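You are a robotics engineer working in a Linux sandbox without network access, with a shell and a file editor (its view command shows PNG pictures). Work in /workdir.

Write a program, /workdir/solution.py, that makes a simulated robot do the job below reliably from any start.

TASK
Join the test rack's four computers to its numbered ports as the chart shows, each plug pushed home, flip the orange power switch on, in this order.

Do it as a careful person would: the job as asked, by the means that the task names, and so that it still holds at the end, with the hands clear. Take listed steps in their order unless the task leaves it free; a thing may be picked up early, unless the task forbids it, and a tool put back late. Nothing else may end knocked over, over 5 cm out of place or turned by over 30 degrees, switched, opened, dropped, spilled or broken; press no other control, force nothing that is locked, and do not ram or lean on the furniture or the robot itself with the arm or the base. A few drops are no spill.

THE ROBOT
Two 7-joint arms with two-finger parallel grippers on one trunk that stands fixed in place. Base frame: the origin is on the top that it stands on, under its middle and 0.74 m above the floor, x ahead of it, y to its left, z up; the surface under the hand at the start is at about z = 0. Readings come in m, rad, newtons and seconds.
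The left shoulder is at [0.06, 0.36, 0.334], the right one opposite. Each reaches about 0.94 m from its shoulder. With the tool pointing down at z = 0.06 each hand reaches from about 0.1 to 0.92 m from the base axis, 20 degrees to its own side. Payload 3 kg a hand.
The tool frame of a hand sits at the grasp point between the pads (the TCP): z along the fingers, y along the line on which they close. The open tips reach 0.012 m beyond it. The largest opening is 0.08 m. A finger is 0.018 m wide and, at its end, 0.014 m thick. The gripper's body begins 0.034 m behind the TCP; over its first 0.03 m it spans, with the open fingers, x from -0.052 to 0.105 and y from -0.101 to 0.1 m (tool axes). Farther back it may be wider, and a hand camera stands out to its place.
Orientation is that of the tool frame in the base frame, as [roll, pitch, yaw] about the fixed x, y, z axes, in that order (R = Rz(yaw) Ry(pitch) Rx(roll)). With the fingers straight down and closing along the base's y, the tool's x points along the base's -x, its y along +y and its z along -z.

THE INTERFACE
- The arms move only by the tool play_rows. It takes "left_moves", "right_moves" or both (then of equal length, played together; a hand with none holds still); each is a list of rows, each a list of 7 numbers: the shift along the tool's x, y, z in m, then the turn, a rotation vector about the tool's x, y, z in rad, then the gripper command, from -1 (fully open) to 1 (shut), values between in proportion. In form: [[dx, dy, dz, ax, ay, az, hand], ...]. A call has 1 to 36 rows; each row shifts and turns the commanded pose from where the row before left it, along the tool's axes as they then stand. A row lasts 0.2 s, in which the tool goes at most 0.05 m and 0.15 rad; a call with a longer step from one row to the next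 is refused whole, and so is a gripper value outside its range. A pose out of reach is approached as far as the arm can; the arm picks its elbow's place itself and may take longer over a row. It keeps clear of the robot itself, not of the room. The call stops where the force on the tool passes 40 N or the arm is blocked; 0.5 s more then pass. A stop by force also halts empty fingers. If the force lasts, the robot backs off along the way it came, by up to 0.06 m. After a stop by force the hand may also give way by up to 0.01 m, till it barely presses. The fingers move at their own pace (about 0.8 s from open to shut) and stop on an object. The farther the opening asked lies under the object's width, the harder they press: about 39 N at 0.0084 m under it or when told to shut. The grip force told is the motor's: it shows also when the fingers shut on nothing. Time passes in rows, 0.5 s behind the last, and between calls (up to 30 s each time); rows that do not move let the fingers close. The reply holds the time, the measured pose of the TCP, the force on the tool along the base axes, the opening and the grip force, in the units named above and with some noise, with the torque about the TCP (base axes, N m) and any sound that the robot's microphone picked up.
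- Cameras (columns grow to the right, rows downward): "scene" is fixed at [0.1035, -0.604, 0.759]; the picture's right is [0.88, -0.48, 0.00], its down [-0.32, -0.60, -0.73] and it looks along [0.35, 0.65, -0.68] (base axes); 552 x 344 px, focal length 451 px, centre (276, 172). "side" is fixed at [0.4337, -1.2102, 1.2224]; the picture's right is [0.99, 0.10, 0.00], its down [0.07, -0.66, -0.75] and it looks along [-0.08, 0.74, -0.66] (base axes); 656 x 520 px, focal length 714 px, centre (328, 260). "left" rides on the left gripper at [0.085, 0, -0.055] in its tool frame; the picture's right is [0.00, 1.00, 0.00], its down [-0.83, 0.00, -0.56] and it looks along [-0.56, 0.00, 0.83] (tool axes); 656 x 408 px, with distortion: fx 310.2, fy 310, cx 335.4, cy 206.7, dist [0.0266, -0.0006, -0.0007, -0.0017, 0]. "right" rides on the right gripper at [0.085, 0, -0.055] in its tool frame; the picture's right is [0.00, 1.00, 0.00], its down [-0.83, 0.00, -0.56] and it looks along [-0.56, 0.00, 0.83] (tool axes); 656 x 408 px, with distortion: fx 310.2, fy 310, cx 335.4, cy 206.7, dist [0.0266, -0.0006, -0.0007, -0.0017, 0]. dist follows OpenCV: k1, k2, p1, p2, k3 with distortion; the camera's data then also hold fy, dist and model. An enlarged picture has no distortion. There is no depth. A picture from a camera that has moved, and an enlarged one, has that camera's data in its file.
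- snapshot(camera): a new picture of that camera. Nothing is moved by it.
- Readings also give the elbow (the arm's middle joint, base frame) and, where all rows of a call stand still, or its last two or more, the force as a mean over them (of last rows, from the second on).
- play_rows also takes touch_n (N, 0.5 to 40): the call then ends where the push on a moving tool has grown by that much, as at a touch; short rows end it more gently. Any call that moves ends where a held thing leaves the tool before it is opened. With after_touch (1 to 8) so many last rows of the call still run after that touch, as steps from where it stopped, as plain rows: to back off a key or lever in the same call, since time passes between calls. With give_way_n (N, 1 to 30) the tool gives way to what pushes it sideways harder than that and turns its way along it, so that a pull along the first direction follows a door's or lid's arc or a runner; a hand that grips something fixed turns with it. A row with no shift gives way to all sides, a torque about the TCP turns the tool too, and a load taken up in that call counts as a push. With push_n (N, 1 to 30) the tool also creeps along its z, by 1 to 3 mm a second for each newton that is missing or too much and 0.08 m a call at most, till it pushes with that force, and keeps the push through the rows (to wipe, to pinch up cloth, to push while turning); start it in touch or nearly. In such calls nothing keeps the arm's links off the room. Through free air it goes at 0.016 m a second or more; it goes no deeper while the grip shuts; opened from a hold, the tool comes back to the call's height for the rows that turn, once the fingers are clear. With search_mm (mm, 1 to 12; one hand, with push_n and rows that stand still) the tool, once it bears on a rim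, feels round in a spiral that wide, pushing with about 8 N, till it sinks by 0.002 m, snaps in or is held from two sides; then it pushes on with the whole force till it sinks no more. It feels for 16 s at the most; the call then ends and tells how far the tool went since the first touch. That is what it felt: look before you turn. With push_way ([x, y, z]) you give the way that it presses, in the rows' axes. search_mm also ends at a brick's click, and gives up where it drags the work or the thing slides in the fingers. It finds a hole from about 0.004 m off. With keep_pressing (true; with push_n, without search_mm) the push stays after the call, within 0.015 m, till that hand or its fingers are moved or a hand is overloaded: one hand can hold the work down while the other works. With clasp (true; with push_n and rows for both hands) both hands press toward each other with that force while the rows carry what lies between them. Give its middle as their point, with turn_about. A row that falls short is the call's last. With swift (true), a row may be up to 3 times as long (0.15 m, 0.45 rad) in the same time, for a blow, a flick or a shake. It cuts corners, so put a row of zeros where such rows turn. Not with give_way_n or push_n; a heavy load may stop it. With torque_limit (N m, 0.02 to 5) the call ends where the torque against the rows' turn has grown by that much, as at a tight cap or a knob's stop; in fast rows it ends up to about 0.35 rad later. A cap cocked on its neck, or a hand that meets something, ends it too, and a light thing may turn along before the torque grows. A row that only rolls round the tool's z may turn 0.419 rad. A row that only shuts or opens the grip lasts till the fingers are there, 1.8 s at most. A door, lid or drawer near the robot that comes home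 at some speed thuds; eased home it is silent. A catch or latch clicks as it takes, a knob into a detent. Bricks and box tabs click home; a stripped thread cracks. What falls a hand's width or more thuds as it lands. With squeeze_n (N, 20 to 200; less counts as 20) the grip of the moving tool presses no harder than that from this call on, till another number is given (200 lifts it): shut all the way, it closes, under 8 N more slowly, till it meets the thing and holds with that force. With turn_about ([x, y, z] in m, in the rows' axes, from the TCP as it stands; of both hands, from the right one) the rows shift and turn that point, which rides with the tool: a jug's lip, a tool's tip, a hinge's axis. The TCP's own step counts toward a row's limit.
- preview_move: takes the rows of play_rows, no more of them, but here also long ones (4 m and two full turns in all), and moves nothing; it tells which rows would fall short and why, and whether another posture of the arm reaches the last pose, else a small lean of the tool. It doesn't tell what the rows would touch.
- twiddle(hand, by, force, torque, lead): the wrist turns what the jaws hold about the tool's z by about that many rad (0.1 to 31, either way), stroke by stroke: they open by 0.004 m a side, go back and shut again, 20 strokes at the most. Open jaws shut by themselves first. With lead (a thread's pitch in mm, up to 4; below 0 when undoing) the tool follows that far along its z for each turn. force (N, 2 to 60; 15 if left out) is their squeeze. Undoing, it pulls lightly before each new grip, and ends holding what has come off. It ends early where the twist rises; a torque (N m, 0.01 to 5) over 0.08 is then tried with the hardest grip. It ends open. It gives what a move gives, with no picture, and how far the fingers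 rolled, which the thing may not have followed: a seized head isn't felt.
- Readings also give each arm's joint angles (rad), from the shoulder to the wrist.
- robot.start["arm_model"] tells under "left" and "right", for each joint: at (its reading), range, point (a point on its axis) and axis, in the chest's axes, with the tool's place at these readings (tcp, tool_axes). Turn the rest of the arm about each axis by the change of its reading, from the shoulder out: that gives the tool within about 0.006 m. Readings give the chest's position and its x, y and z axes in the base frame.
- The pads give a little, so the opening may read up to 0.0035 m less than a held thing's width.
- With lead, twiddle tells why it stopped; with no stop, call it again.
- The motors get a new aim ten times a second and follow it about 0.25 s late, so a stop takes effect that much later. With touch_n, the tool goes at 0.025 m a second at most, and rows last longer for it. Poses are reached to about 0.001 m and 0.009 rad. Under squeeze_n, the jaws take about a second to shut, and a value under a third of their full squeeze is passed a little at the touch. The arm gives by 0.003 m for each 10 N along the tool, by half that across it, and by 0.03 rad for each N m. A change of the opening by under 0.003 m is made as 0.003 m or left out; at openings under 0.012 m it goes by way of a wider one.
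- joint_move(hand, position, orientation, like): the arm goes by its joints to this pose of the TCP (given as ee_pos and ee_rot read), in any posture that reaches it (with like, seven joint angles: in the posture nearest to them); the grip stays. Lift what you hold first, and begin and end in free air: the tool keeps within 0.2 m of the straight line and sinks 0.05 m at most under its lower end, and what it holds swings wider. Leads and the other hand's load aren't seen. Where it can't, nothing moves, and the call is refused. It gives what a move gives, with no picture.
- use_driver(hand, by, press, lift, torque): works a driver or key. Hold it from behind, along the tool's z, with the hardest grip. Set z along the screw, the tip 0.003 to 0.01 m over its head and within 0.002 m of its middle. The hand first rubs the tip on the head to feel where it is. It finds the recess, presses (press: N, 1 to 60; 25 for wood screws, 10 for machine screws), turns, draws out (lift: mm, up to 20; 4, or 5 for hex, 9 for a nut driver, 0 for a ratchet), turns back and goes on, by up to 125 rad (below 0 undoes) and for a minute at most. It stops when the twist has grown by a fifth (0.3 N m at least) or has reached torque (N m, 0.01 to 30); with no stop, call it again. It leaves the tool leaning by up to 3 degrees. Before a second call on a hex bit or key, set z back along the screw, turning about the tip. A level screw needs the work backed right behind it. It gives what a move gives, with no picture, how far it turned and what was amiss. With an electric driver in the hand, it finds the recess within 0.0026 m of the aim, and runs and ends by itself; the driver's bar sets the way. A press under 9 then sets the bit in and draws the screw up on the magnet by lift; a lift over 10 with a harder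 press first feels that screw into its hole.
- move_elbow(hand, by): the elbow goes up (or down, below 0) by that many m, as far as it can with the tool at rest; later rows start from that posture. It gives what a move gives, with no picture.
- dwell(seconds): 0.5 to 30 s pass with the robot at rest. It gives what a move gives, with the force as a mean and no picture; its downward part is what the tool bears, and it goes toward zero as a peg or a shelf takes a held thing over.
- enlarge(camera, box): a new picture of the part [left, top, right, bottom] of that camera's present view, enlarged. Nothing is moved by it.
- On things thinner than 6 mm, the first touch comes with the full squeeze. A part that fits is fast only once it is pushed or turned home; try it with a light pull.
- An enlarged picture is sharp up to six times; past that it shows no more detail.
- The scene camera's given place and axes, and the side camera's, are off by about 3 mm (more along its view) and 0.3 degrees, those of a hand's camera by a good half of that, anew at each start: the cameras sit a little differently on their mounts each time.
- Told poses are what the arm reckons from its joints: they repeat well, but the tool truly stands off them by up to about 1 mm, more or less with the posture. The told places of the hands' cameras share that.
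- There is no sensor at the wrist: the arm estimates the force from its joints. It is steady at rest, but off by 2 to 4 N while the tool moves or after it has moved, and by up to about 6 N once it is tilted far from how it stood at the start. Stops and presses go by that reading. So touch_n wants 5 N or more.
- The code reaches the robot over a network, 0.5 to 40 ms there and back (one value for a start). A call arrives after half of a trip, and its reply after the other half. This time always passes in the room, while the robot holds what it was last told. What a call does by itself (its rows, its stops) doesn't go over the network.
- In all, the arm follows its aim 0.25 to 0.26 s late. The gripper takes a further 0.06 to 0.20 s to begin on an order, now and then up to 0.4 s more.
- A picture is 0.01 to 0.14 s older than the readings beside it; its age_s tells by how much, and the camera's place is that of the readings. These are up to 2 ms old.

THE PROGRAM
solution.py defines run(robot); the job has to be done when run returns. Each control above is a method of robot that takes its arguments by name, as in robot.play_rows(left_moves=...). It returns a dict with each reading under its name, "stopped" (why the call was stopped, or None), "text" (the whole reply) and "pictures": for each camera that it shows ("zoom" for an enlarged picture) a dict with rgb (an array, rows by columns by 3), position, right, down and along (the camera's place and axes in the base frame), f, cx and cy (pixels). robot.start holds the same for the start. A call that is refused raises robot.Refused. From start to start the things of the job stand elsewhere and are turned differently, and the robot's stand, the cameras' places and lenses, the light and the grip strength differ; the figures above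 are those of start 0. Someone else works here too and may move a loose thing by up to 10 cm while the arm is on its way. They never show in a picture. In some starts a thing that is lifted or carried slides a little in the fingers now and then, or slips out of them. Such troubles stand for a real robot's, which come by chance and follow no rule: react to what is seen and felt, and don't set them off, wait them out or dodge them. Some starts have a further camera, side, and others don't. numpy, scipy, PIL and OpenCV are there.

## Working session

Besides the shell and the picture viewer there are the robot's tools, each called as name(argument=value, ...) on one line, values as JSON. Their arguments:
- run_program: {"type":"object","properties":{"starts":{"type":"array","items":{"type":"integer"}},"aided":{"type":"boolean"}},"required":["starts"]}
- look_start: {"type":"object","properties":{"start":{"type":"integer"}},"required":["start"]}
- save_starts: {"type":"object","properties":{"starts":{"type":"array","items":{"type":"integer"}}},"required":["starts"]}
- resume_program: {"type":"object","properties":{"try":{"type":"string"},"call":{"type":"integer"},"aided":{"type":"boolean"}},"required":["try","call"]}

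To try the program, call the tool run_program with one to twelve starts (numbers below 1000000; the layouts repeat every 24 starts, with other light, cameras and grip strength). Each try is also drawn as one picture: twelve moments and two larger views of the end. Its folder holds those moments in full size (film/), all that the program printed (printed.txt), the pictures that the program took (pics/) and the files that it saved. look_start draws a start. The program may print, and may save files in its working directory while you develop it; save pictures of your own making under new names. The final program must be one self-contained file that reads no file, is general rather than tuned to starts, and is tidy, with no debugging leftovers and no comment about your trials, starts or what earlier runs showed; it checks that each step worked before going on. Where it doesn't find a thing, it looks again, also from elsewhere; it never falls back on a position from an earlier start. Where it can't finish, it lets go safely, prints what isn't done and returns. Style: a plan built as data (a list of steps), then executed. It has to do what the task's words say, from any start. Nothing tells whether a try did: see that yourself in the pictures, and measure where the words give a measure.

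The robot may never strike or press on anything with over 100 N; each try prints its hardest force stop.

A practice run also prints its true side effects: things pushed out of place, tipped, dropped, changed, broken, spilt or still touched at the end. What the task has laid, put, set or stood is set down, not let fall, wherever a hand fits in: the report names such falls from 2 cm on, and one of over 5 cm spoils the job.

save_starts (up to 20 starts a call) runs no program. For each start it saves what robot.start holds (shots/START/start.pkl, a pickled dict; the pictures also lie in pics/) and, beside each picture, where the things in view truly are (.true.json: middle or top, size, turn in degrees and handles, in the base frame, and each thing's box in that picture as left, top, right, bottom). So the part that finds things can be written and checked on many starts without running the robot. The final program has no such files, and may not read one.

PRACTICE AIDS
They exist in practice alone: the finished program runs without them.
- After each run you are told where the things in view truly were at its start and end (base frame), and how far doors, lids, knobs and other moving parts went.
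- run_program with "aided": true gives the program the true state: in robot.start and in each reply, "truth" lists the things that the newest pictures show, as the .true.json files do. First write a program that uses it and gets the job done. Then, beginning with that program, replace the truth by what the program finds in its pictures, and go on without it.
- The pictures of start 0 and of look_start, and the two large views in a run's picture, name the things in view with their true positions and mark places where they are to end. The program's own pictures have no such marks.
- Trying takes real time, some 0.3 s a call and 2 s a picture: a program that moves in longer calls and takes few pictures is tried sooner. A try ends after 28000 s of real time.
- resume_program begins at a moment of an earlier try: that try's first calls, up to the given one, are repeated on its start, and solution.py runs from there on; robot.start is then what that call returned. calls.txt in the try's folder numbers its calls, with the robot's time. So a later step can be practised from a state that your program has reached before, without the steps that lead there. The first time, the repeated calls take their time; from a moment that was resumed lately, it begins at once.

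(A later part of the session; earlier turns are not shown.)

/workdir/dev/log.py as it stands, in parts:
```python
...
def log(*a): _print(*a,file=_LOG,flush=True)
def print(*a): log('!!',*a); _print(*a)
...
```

View /workdir/tmp/m.png

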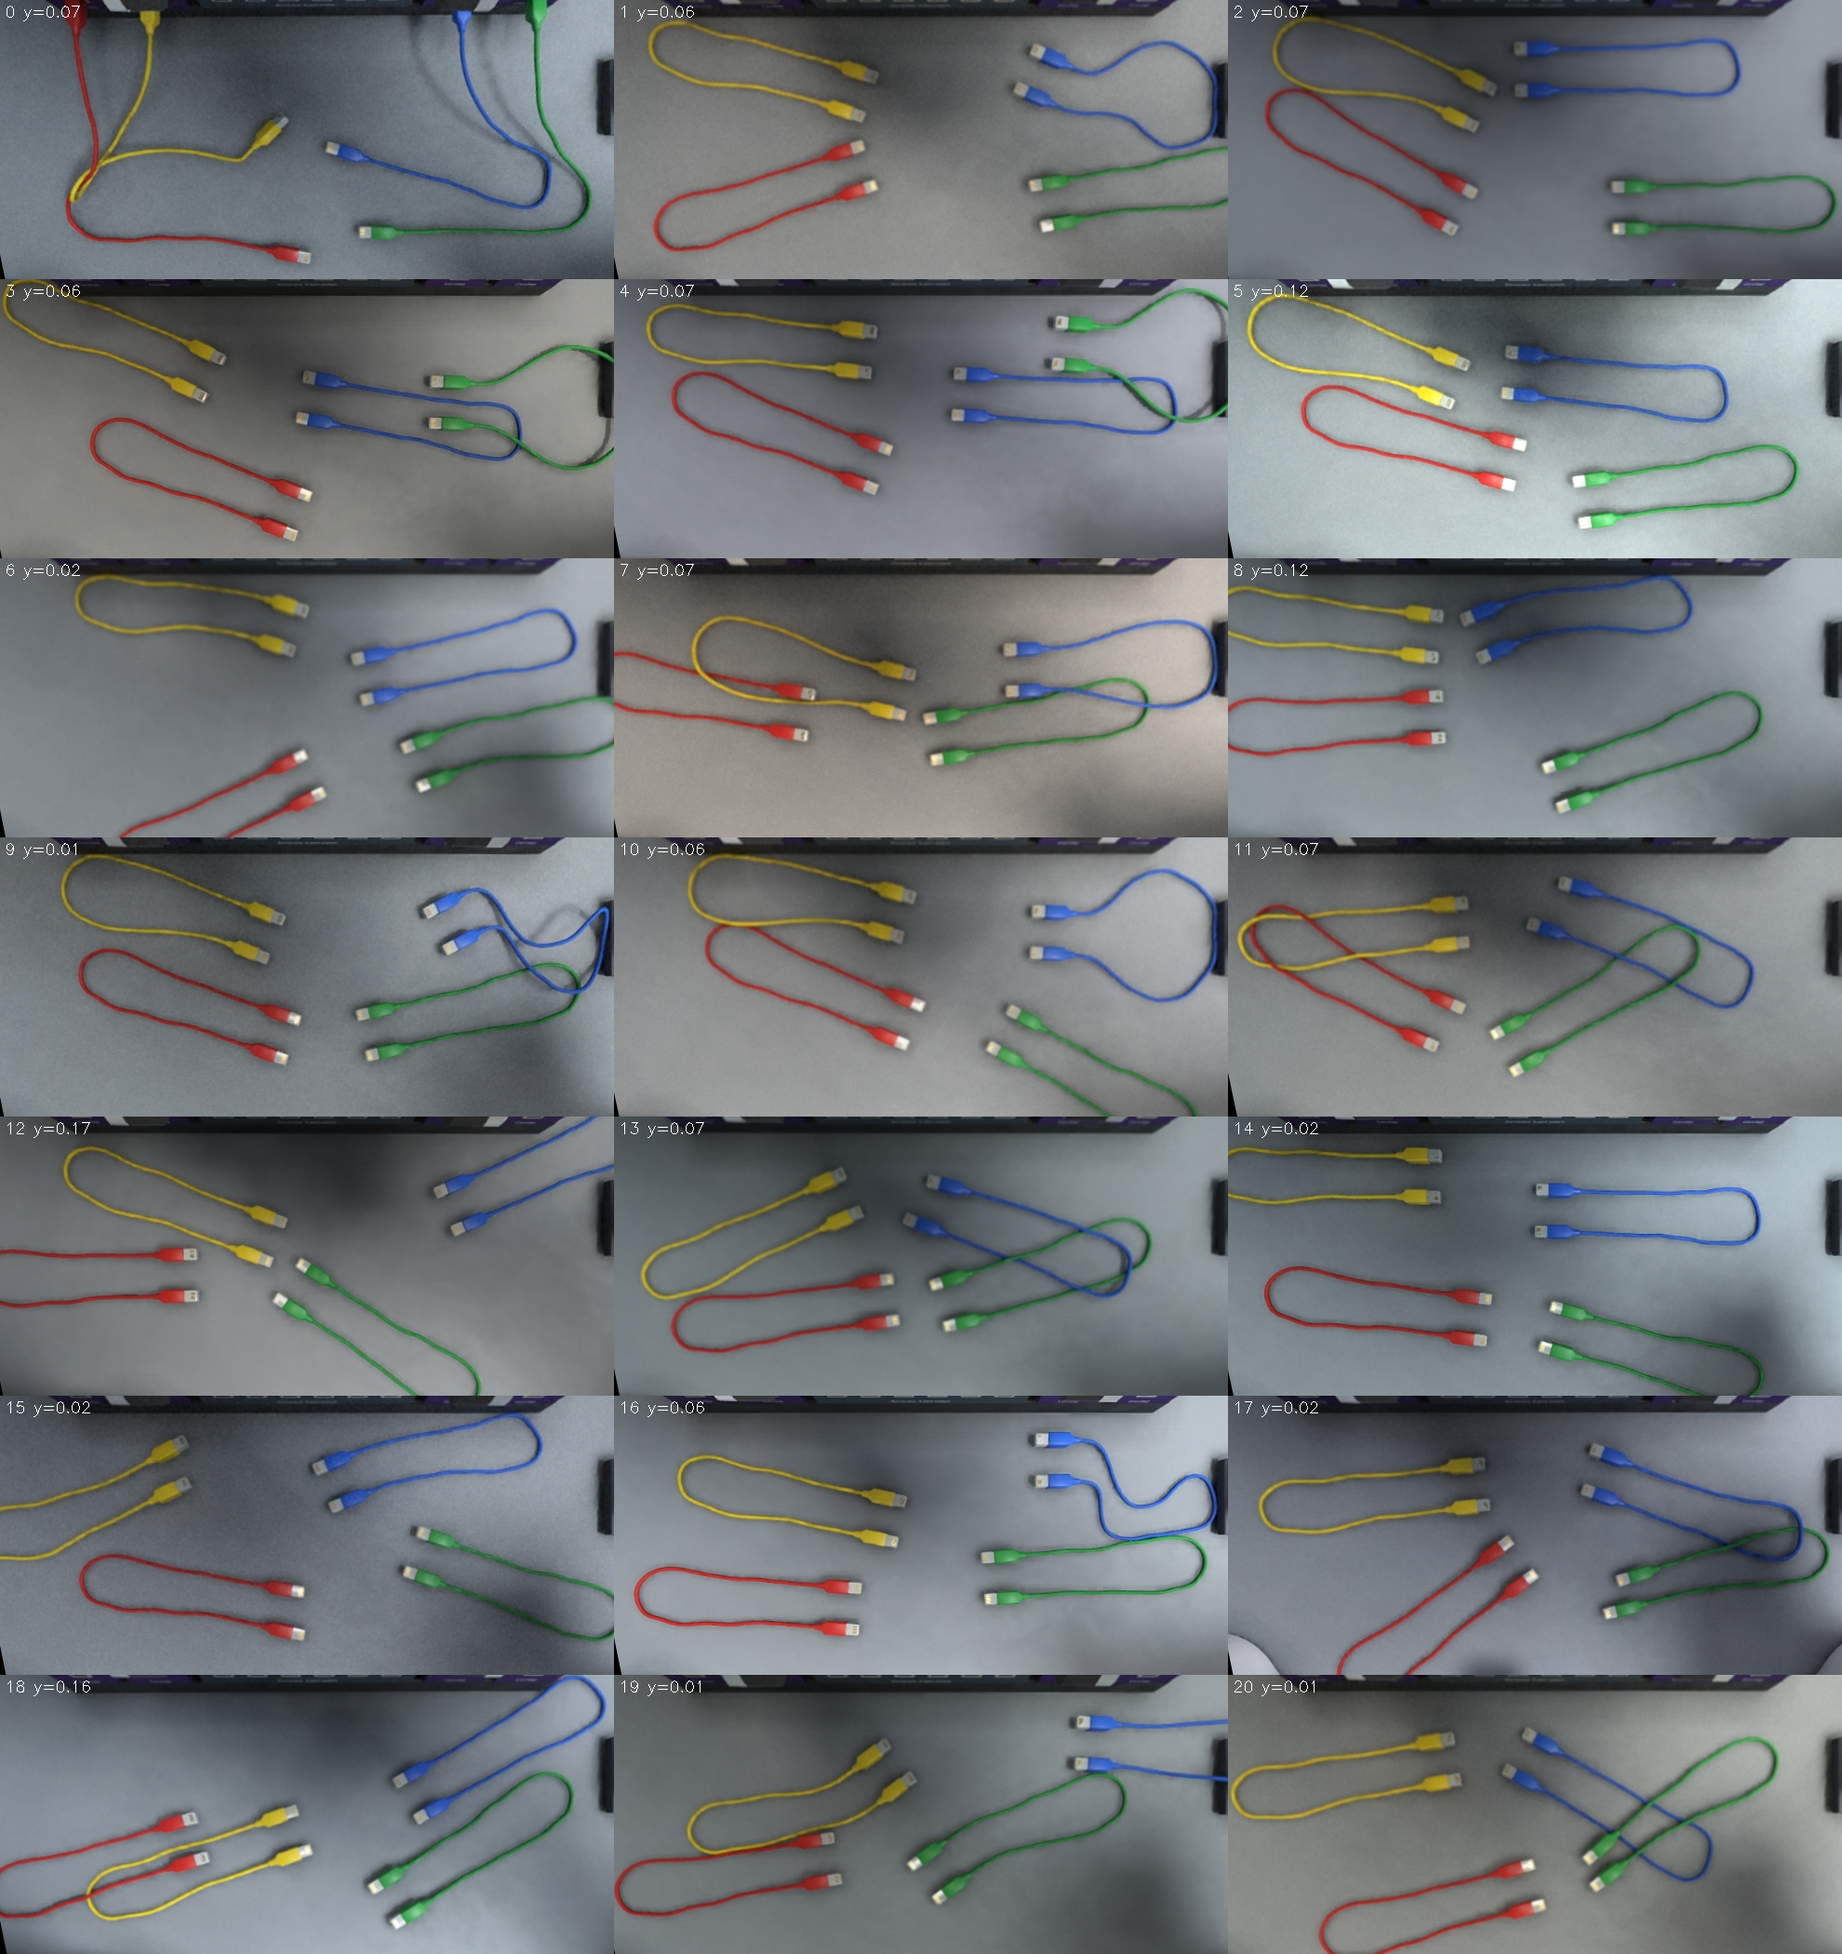

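```bash
cd /workdir; cat dev/t_flow.py; cat dev/ed.py; cat dev/build.sh; cat dev/sum.py
```

```text
"""offline flow test: ideal kinematics, stubbed perception"""
__name__='x'
exec(open('/workdir/dev/layouts.py').read())
import traceback
W={'yellow': (1, 2), 'blue': (8, 7), 'green': (9, 4),'red': (0, 6)}
VERB='-v' in sys.argv
class Fake:
    class Refused(Exception): pass
    def __init__(s,n):
        s.start=start(n); s.r={k:v for k,v in s.start.items() if k not in('pictures','truth')}; s.r['text']=''; s.r['stopped']=None; s.calls=0; s.K={a:Linkage(s.start,a) for a in('left','right')}; s.worst=0
    def set(s,side,p,R,j=None):
        s.r[side+'_ee_pos']=list(p); s.r[side+'_ee_rot']=list(Rotation.from_matrix(R).as_euler('xyz'))
        if j is None:
            j=s.K[side].solve(np.array(s.r[side+'_joint angles']),p,R)
            if j is None: print('   !! line unreachable',side,p); j=s.r[side+'_joint angles']
        s.r[side+'_joint angles']=list(j)
    def joint_move(s,hand,position,orientation,like):
        s.calls+=1; s.set(hand,np.array(position),Rotation.from_euler('xyz',orientation).as_matrix(),like); return dict(s.r,text='')
    def play_rows(s,left_moves=None,right_moves=None,**o):
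        s.calls+=1; side='left' if left_moves else 'right'; rows=left_moves or right_moves
        p=np.array(s.r[side+'_ee_pos']); R=Rotation.from_euler('xyz',s.r[side+'_ee_rot']).as_matrix()
        assert len(rows)<=36
        for r in rows:
            assert np.linalg.norm(r[:3])<=.05 and np.linalg.norm(r[3:6])<=.15 and abs(r[6])<=1,r
            p=p+R@r[:3]; R=R@turn(r[3:6])
        if 'search_mm' in o: p=p+R@np.array(o['push_way'])*0.0085
        s.set(side,p,R); s.r[side+'_width']=max(0.013 if s.job.set_down_at is not None else 0,(1-rows[-1][6])*.04)
        return dict(s.r,text='snap' if 'search_mm' in o else '')
def run_one(s):
    rack,P=layout(s); F=Fake(s); job=Job(F); F.job=job; ev=[]
    class S:
        def __init__(self,v=None): pass
        def cover(self,pts): return np.zeros(len(pts))
        def plugs(self,*a): return P
        def lies_on_top(self,*a): return True
    globals()['Sight']=S; globals()['held_plug']=lambda v,c,m,a:(m,a)
    Arm.look=lambda self:None; Arm.look_closer=lambda self,*a:None
    def loose(colours):
        for p in P: p.cables=np.vstack([NOWHERE]+[q.points(np.arange(-.12,.02,.002)) for q in P if q is not p])
        job.arm.travel(job.rack.point(-0.1,0, 0.27), tool_axes(job.rack.heading, -0.42), job.room); job.arm.set_opening(0.08); job.sight=S()
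        return sorted(P,key=lambda p:-p.place[0])
    job.loose_plugs=loose
    take=job.take; cur=[None]
    def take2(plug,*a):
        cur[0]=plug; g=a[-1]; take(plug,*a); cur.append(job.set_down_at[0]); ev.append('%s%s%s'%(plug.colour[0],'L'*(job.arm.side=='left'),'r'*g.camera_ahead))
        if VERB: print('  take',plug.colour,rack.local(plug.place),np.degrees(plug.heading).round(),job.arm.side,g)
    job.take=take2
    lg=job.let_go
    def lg2():
        if job.set_down_at is not None and 1: cur[0].place=cur[0].place+(job.set_down_at[0]-cur[-1])*[1,1,0]; ev[-1]='('+ev[-1]+')'
        lg()
    job.let_go=lg2
    rel=job.release
    def rel2(): P.remove(cur[0]); rel()
    job.release=rel2
    db=job.draw_back
    def db2(st,post):
        db(st,post); tip=st.first[0]+st.first[1]@[0,0,.012]; d=(st.last[0]-st.first[0])*[1,1,0]; u=d/np.linalg.norm(d)
        p=min(P,key=lambda p:p.distance(tip+0.018*u))
        if st.swept is None: q=p.shifted(0.04*u)
        elif st.on_top: q=p.pushed(0.012*u)
        else:
            q=next(q for l in np.arange(0.018,.2,.003) if within_reach(q:=p.pushed(l*u),rack))
        p.place,p.heading=q.place,q.heading; ev.append('[%s%s%s]'%(p.colour[0],'L'*(job.arm.side=='left'),'^'*st.on_top+'|'*(st.swept is None)+'!'*len(st.blockers)))
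        if VERB: print('  stroke',p.colour,rack.local(p.place),d,st.cost)
    job.draw_back=db2
    job.get_ready(); job.arm.travel(np.array([0.29, .05, 0.17]), tool_axes(0, 0.25), job.room); job.rack=rack; job.wiring=W
    for a in ((-0.1, 0.14, 0.125), (-0.1, -0.14, 0.125), (-0.14, 0, 0.2),(-0.125, 0, 0.17)): job.face_rack(*a)
    job.arm.travel(rack.point(-0.055, -.04,.45), tool_axes(rack.heading, 0.35), job.room)
    t=time.time(); und=execute(job,patching(job)[:-2])
    job.face_rack(-0.11, 0, 0.19); job.arm.travel(rack.point(-0.04, 0, 0.24), tool_axes(rack.heading, -0.1), job.room); job.park()
    print(s,'UNDONE' if und else 'ok',' '.join(ev),'calls',F.calls,'%.0fs'%(time.time()-t),flush=True)
ATTEMPTS=1
for s in [int(a) for a in sys.argv[1:] if a!='-v']:
    try: run_one(s)
    except Exception: print(s,traceback.format_exc()[-900:])
def sub(p,a,b,new):
    s=open(p).read(); i=s.index(a); j=s.index(b,i) if b else len(s)
    open(p,'w').write(s[:i]+new+s[j:])
def rep(p,a,b):
    s=open(p).read(); assert s.count(a)==1,(p,s.count(a),a); open(p,'w').write(s.replace(a,b))
H,B,C,D,E,F,G=['/workdir/src/%s.py'%n for n in 'a_head b_arm c_view d_rack e_plug f_room g_job'.split()]
#!/bin/bash
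cd /workdir; cat src/[a-z]_*.py "$@" > solution.py; python -c "import ast;ast.parse(open('/workdir/solution.py').read())"; wc -l solution.py
"""one-line-per-action summary of run logs"""
import sys,re
for f in sys.argv[1:]:
    out=[]; push=0
    for l in open(f+'/log.txt'):
        l=l.rstrip()
        if l.startswith('> draw_back'): out.append('[%s]'%('^' if 'top1' in l else 's'))
        elif l.startswith('> take'):
            m=re.search(r'take (\w)\S+ (\w+) .*G\(sk(\S+) t(\S+) r(\S+) a(\S+) o\d+( REV)?',l)
            out.append(m[1]+'L'*(m[2]=='left')+'r'*bool(m[7])+(':sk'+m[3])*(float(m[3])!=0)+(':t'+m[4])*(float(m[4])>.1)+':roll'*(float(m[5])!=0)+(':a'+m[6])*(m[6]!='-3'))
        elif l.startswith('> turn_over'): out.append('TURN@'+pic)
        elif l.startswith('< contacts_side'): out.append('side'+l.split()[-1])
        elif l.startswith('> make_room'): out.append('|')
        elif l.startswith('< carry True'): out[-1]='('+out[-1]+')'
        elif l.startswith('PIC',2): pic=l.split()[1][:4]
        elif l.startswith('< held_plug'):
            m=re.search(r'rot\[\s*(\S+)\s+(\S+)',l); out[-1]+='@none' if not m else ('@%.2f'%-float(m[2]))*(abs(float(m[2]))>.035)
        elif l.startswith('> insert'): push=0
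        elif l.startswith('!!'): out.append('\n   !!%s %s\n  '%(pic,l[3:100]))
        elif l.startswith('END'): out.append('END%d'%l.count(':'))
        elif 'REFUSED' in l: out.append('REFUSED')
        elif re.match(r'  \d+ [rl] ',l):
            if 'since the first touch' in l: push+=1
            if 'heard' in l: out.append('<%s%s>'%(l.split('heard:')[1].strip()[:20].replace('snap','ok'),push if push>1 else ''))
            if 'STOP' in l and 'first touch' not in l and 'sank' not in l: out.append('\n   STOP@%s %s\n  '%(pic,l[:150]))
    print(f.split('/')[-1],' '.join(out))
```

```bash
cd /workdir; cat > dev/t_swing.py <<'E'
import re,glob,numpy as np
def parse(l): return [(m[0],float(m[1]),float(m[2]),float(m[3]),float(m[4])) for m in re.findall(r'([rgby])\((-?\d+),(-?\d+),(-?\d+)\|(-?\d+),',l)]
for f in sorted(glob.glob('/workdir/runs/0[23]*/log.txt')):
    L=open(f).read().split('\n'); last=None; kind=None
    for l in L:
        if l.startswith('> draw_back'): kind=l[12:70]
        if l.startswith('> take'): kind=None
        if l.startswith('  PIC'):
            P=parse(l)
            if kind and last and len(P)==len(last) and P:
                out=[]
                for c in 'rgby':
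                    a=[p for p in last if p[0]==c]; b=[p for p in P if p[0]==c]
                    if len(a)!=2 or len(b)!=2: continue
                    d=lambda p,q:np.hypot(p[1]-q[1],p[2]-q[2])
                    if d(a[0],b[0])+d(a[1],b[1])>d(a[0],b[1])+d(a[1],b[0]): b=b[::-1]
                    for p,q in zip(a,b):
                        if d(p,q)>5:
                            dh=np.radians((q[4]-p[4]+180)%360-180); h=np.radians(p[4])+dh/2
                            dx,dy=q[1]-p[1],q[2]-p[2]; s=-dx*np.sin(h)+dy*np.cos(h); al=dx*np.cos(h)+dy*np.sin(h)
                            out.append('%s s%.0f a%.0f R%.0f'%(c,s,al,s/dh if abs(dh)>.01 else 999))
                m=re.findall(r'-?\d+\.',kind[6:]); v=[float(x) for x in m[:6]]
                print(f.split('/')[3][:11],'L%.0f'%np.hypot(v[0]-v[3],v[1]-v[4]),kind.split()[-2][:4],'; '.join(out))
            kind=None; last=P
E
python dev/t_swing.py | head -70
```

```text
021_start25 L37 top0 b s36 a2 R138
021_start25 L75 top0 b s66 a-8 R166
021_start25 L23 top0 y s-19 a3 R139
021_start25 L66 top0 y s-62 a4 R154
021_start26 L44 top0 b s43 a3 R145
021_start26 L85 top0 b s88 a11 R195
021_start26 L56 top0 y s-57 a5 R171
021_start27 L25 top0 y s-24 a3 R138
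021_start27 L66 top0 y s-60 a8 R155
021_start27 L31 top0 b s27 a2 R194
021_start27 L29 top0 g s25 a4 R239; g s7 a3 R94
021_start29 L56 top0 b s57 a-0 R193
021_start29 L62 top0 y s-62 a12 R186
021_start31 L42 top0 g s6 a13 R105; b s34 a-3 R193; b s5 a-2 R-73
021_start31 L22 top0 y s-19 a2 R185
021_start32 L47 top0 b s44 a10 R134
021_start32 L82 top0 b s84 a22 R193
021_start32 L38 top0 y s-39 a3 R138
021_start32 L79 top0 y s-79 a2 R157
021_start33 L35 top0 b s26 a17 R99
021_start33 L80 top0 b s68 a3 R354
021_start33 L59 top0 y s-60 a7 R213
021_start34 L44 top0 y s-41 a9 R138
021_start34 L88 top0 y s-91 a18 R187
021_start34 L57 top0 b s56 a8 R154
021_start34 L45 top0 y s-3 a-33 R999
021_start34 L45 top0 g s-7 a47 R10; b s-3 a6 R-75
030_start0 L23 top0 y s-16 a-6 R131
032_start35 L41 top0 b s37 a2 R132
032_start35 L77 top1 b s16 a-6 R313
032_start35 L80 top0 b s78 a10 R139
032_start35 L45 top0 r s19 a-2 R555; g s-3 a-38 R999; g s-5 a-18 R-289; b s-16 a-9 R-183
032_start35 L23 top0 r s-12 a15 R139; r s-4 a6 R-215; g s26 a4 R135; g s27 a-7 R225
032_start35 L45 top0 g s-15 a-25 R999
032_start35 L79 top1 
032_start35 L80 top0 
032_start35 L79 top1 
032_start35 L79 top1 r s-48 a-86 R64; g s-11 a22 R54; y s-92 a-18 R156
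032_start35 L23 top0 
032_start36 L29 top0 b s27 a2 R128
032_start36 L79 top0 b s78 a15 R194
032_start36 L35 top0 y s-31 a4 R361
032_start37 L66 top0 y s-59 a-1 R168
032_start37 L67 top0 b s65 a-1 R161
032_start37 L44 top0 g s2 a-38 R15; g s6 a-21 R-355; b s2 a-31 R-9
032_start37 L71 top0 b s58 a18 R105
032_start37 L26 top0 b s17 a4 R136
032_start37 L27 top0 b s-14 a8 R-61
032_start37 L30 top0 b s-15 a9 R-57
032_start37 L30 top0 b s-16 a9 R-58
032_start37 L26 top0 b s-16 a6 R-57
032_start37 L27 top0 b s-16 a5 R-56
032_start37 L27 top0 b s-14 a7 R-55
032_start37 L26 top0 b s-14 a6 R-57
032_start37 L22 top0 r s-11 a-1 R-160; b s-6 a4 R-11
032_start37 L78 top1 g s-4 a-6 R-109; b s-10 a92 R-12
032_start37 L26 top0 b s-18 a6 R-80
032_start37 L27 top0 b s-19 a7 R-85
032_start37 L27 top0 b s-18 a6 R-79
032_start37 L26 top0 b s-19 a7 R-76
032_start37 L26 top0 b s-18 a7 R-81
032_start37 L27 top0 b s-19 a7 R-76
032_start37 L27 top0 b s-18 a6 R-80
032_start39 L40 top0 y s-39 a3 R131
032_start39 L78 top0 y s-77 a-0 R164
032_start39 L31 top0 b s30 a6 R133
032_start39 L74 top0 b s75 a17 R180
032_start40 L49 top0 b s46 a19 R126
032_start40 L83 top1 b s90 a26 R198
032_start40 L32 top0 y s-29 a3 R278
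```

```bash
cd /workdir; cat > dev/t_carry.py <<'E'
import re,glob,sys,numpy as np
def parse(l): return [(m[0],float(m[1]),float(m[2]),float(m[3]),float(m[4]),float(m[5])) for m in re.findall(r'([rgby])\((-?\d+),(-?\d+),(-?\d+)\|(-?\d+),(\d+)',l)]
for f in sorted(sum((glob.glob('/workdir/runs/%s*/log.txt'%a) for a in sys.argv[1:]),[])):
    L=open(f).read().split('\n'); last=None; kind=None
    for l in L:
        if l.startswith('> take'): col=l[7]
        if l.startswith('< carry True'): kind=col
        if l.startswith('  PIC'):
            P=parse(l)
            if kind and last and len(P)==len(last) and P:
                out=[]
                for c in sorted('rgby',key=lambda c:c!=kind):
                    a=[p for p in last if p[0]==c]; b=[p for p in P if p[0]==c]
                    if len(a)!=2 or len(b)!=2: continue
                    d=lambda p,q:np.hypot(p[1]-q[1],p[2]-q[2])
                    if d(a[0],b[0])+d(a[1],b[1])>d(a[0],b[1])+d(a[1],b[0]): b=b[::-1]
                    for p,q in zip(a,b):
                        if d(p,q)>5:
                            dh=np.radians((q[4]-p[4]+180)%360-180); h=np.radians(p[4])+dh/2
                            dx,dy=q[1]-p[1],q[2]-p[2]; s=-dx*np.sin(h)+dy*np.cos(h); al=dx*np.cos(h)+dy*np.sin(h)
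                            out.append('%s s%.0f a%.0f h%.0f z%.0f'%(c,s,al,np.degrees(dh),q[3]))
                print(f.split('/')[3][:11],kind,'*' if any(p[0]==kind and p[3]>40 for p in P) else '','; '.join(out))
            kind=None; last=P
E
python dev/t_carry.py 021 032_start3[569] 032_start4 | head -60
```

```text
021_start25 b  b s40 a12 h0 z6
021_start25 r  r s-46 a-6 h19 z6; r s-43 a5 h-2 z6
021_start25 y  y s-49 a-12 h-1 z6
021_start25 r * r s-54 a9 h-10 z6
021_start25 r * r s-7 a-13 h0 z6
021_start25 r * r s-6 a-10 h-1 z6
021_start25 g * g s16 a-1 h5 z6
021_start25 g * g s9 a6 h2 z6
021_start26 b  b s39 a5 h0 z6
021_start26 y  y s-81 a-3 h-11 z6
021_start26 y * y s21 a-0 h10 z6; r s-13 a4 h-9 z6
021_start26 r * r s-32 a5 h-3 z6; y s1 a7 h-1 z6
021_start26 g * g s23 a8 h10 z6
021_start27 y  y s-47 a4 h-2 z6
021_start27 b  b s24 a5 h1 z6
021_start27 b  b s7 a52 h0 z6; b s8 a30 h2 z6
021_start27 g  g s51 a-11 h12 z6
021_start27 b  b s21 a43 h-2 z6; b s9 a36 h-11 z6
021_start27 b  b s-22 a-40 h7 z6
021_start27 y * y s19 a6 h8 z6
021_start27 r * r s-41 a8 h-12 z6; y s-0 a6 h0 z6
021_start29 b  b s72 a-14 h6 z6
021_start29 y  y s-56 a2 h-11 z6
021_start29 b  b s17 a-26 h3 z6; b s-1 a-9 h9 z6
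021_start29 r  r s-54 a54 h-9 z19; r s-13 a32 h5 z6
021_start29 r  r s-43 a-67 h-4 z6; r s-54 a-56 h-11 z19
021_start31 b  b s31 a13 h0 z6
021_start31 g  g s25 a93 h11 z6; g s28 a37 h5 z6
021_start31 y  y s-15 a4 h1 z6
021_start31 r * r s-72 a21 h-21 z6
021_start31 r * r s-8 a4 h-2 z6
021_start31 g * g s39 a11 h13 z6
021_start32 b  b s54 a53 h0 z6
021_start32 r  r s-44 a-9 h28 z6; r s-44 a3 h7 z6
021_start32 y  y s-49 a-19 h-1 z6
021_start33 g  g s45 a-6 h-18 z6; g s44 a4 h3 z6
021_start33 b  b s35 a55 h24 z6
021_start33 b  b s-15 a9 h-31 z6; b s-93 a33 h-31 z6
021_start33 b  b s-2 a5 h-29 z6; b s12 a77 h6 z7
021_start33 b  b s14 a4 h5 z7
021_start33 b  b s7 a6 h4 z7
021_start33 b  b s5 a12 h9 z6
021_start33 b  b s-16 a4 h0 z6
021_start33 y  y s-71 a7 h-5 z6
021_start33 b  b s30 a10 h11 z6
021_start33 g * g s22 a-3 h4 z6
021_start34 r  r s-50 a105 h-8 z6; r s-45 a108 h-16 z6
021_start34 y  y s-55 a5 h-1 z7
021_start34 b  b s50 a-2 h15 z6
032_start35 g  g s17 a44 h1 z6; g s9 a21 h-7 z6
032_start35 b  b s-4 a20 h-18 z6; b s42 a36 h-1 z6; g s3 a13 h-5 z6
032_start35 r  r s-24 a139 h6 z11; r s-54 a41 h64 z6; g s17 a-2 h11 z6; y s-6 a16 h53 z6; y s-15 a31 h45 z6
032_start35 y  y s-45 a112 h-34 z6; y s-85 a87 h-37 z8; r s-4 a5 h-21 z11; r s3 a7 h-64 z6; g s16 a1 h9 z6; g s14 a1 h12 z6; b s-14 a3 h-9 z6
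032_start35 b  b s16 a-1 h1 z8
032_start35 r  r s-43 a-5 h-21 z6; y s1 a-7 h4 z6; y s-0 a-6 h-1 z6
032_start35 r  r s-16 a35 h1 z8; r s-13 a39 h-8 z6; y s-9 a4 h11 z6; y s-2 a16 h11 z8
032_start35 y  y s-4 a15 h-6 z6; y s-69 a7 h-25 z6; r s-2 a-6 h-3 z6
032_start35 g  g s-4 a10 h-10 z6; g s25 a-28 h0 z7
032_start35 g * g s33 a-12 h16 z6
032_start35 g * g s25 a-25 h8 z6; r s1 a7 h-2 z13
```

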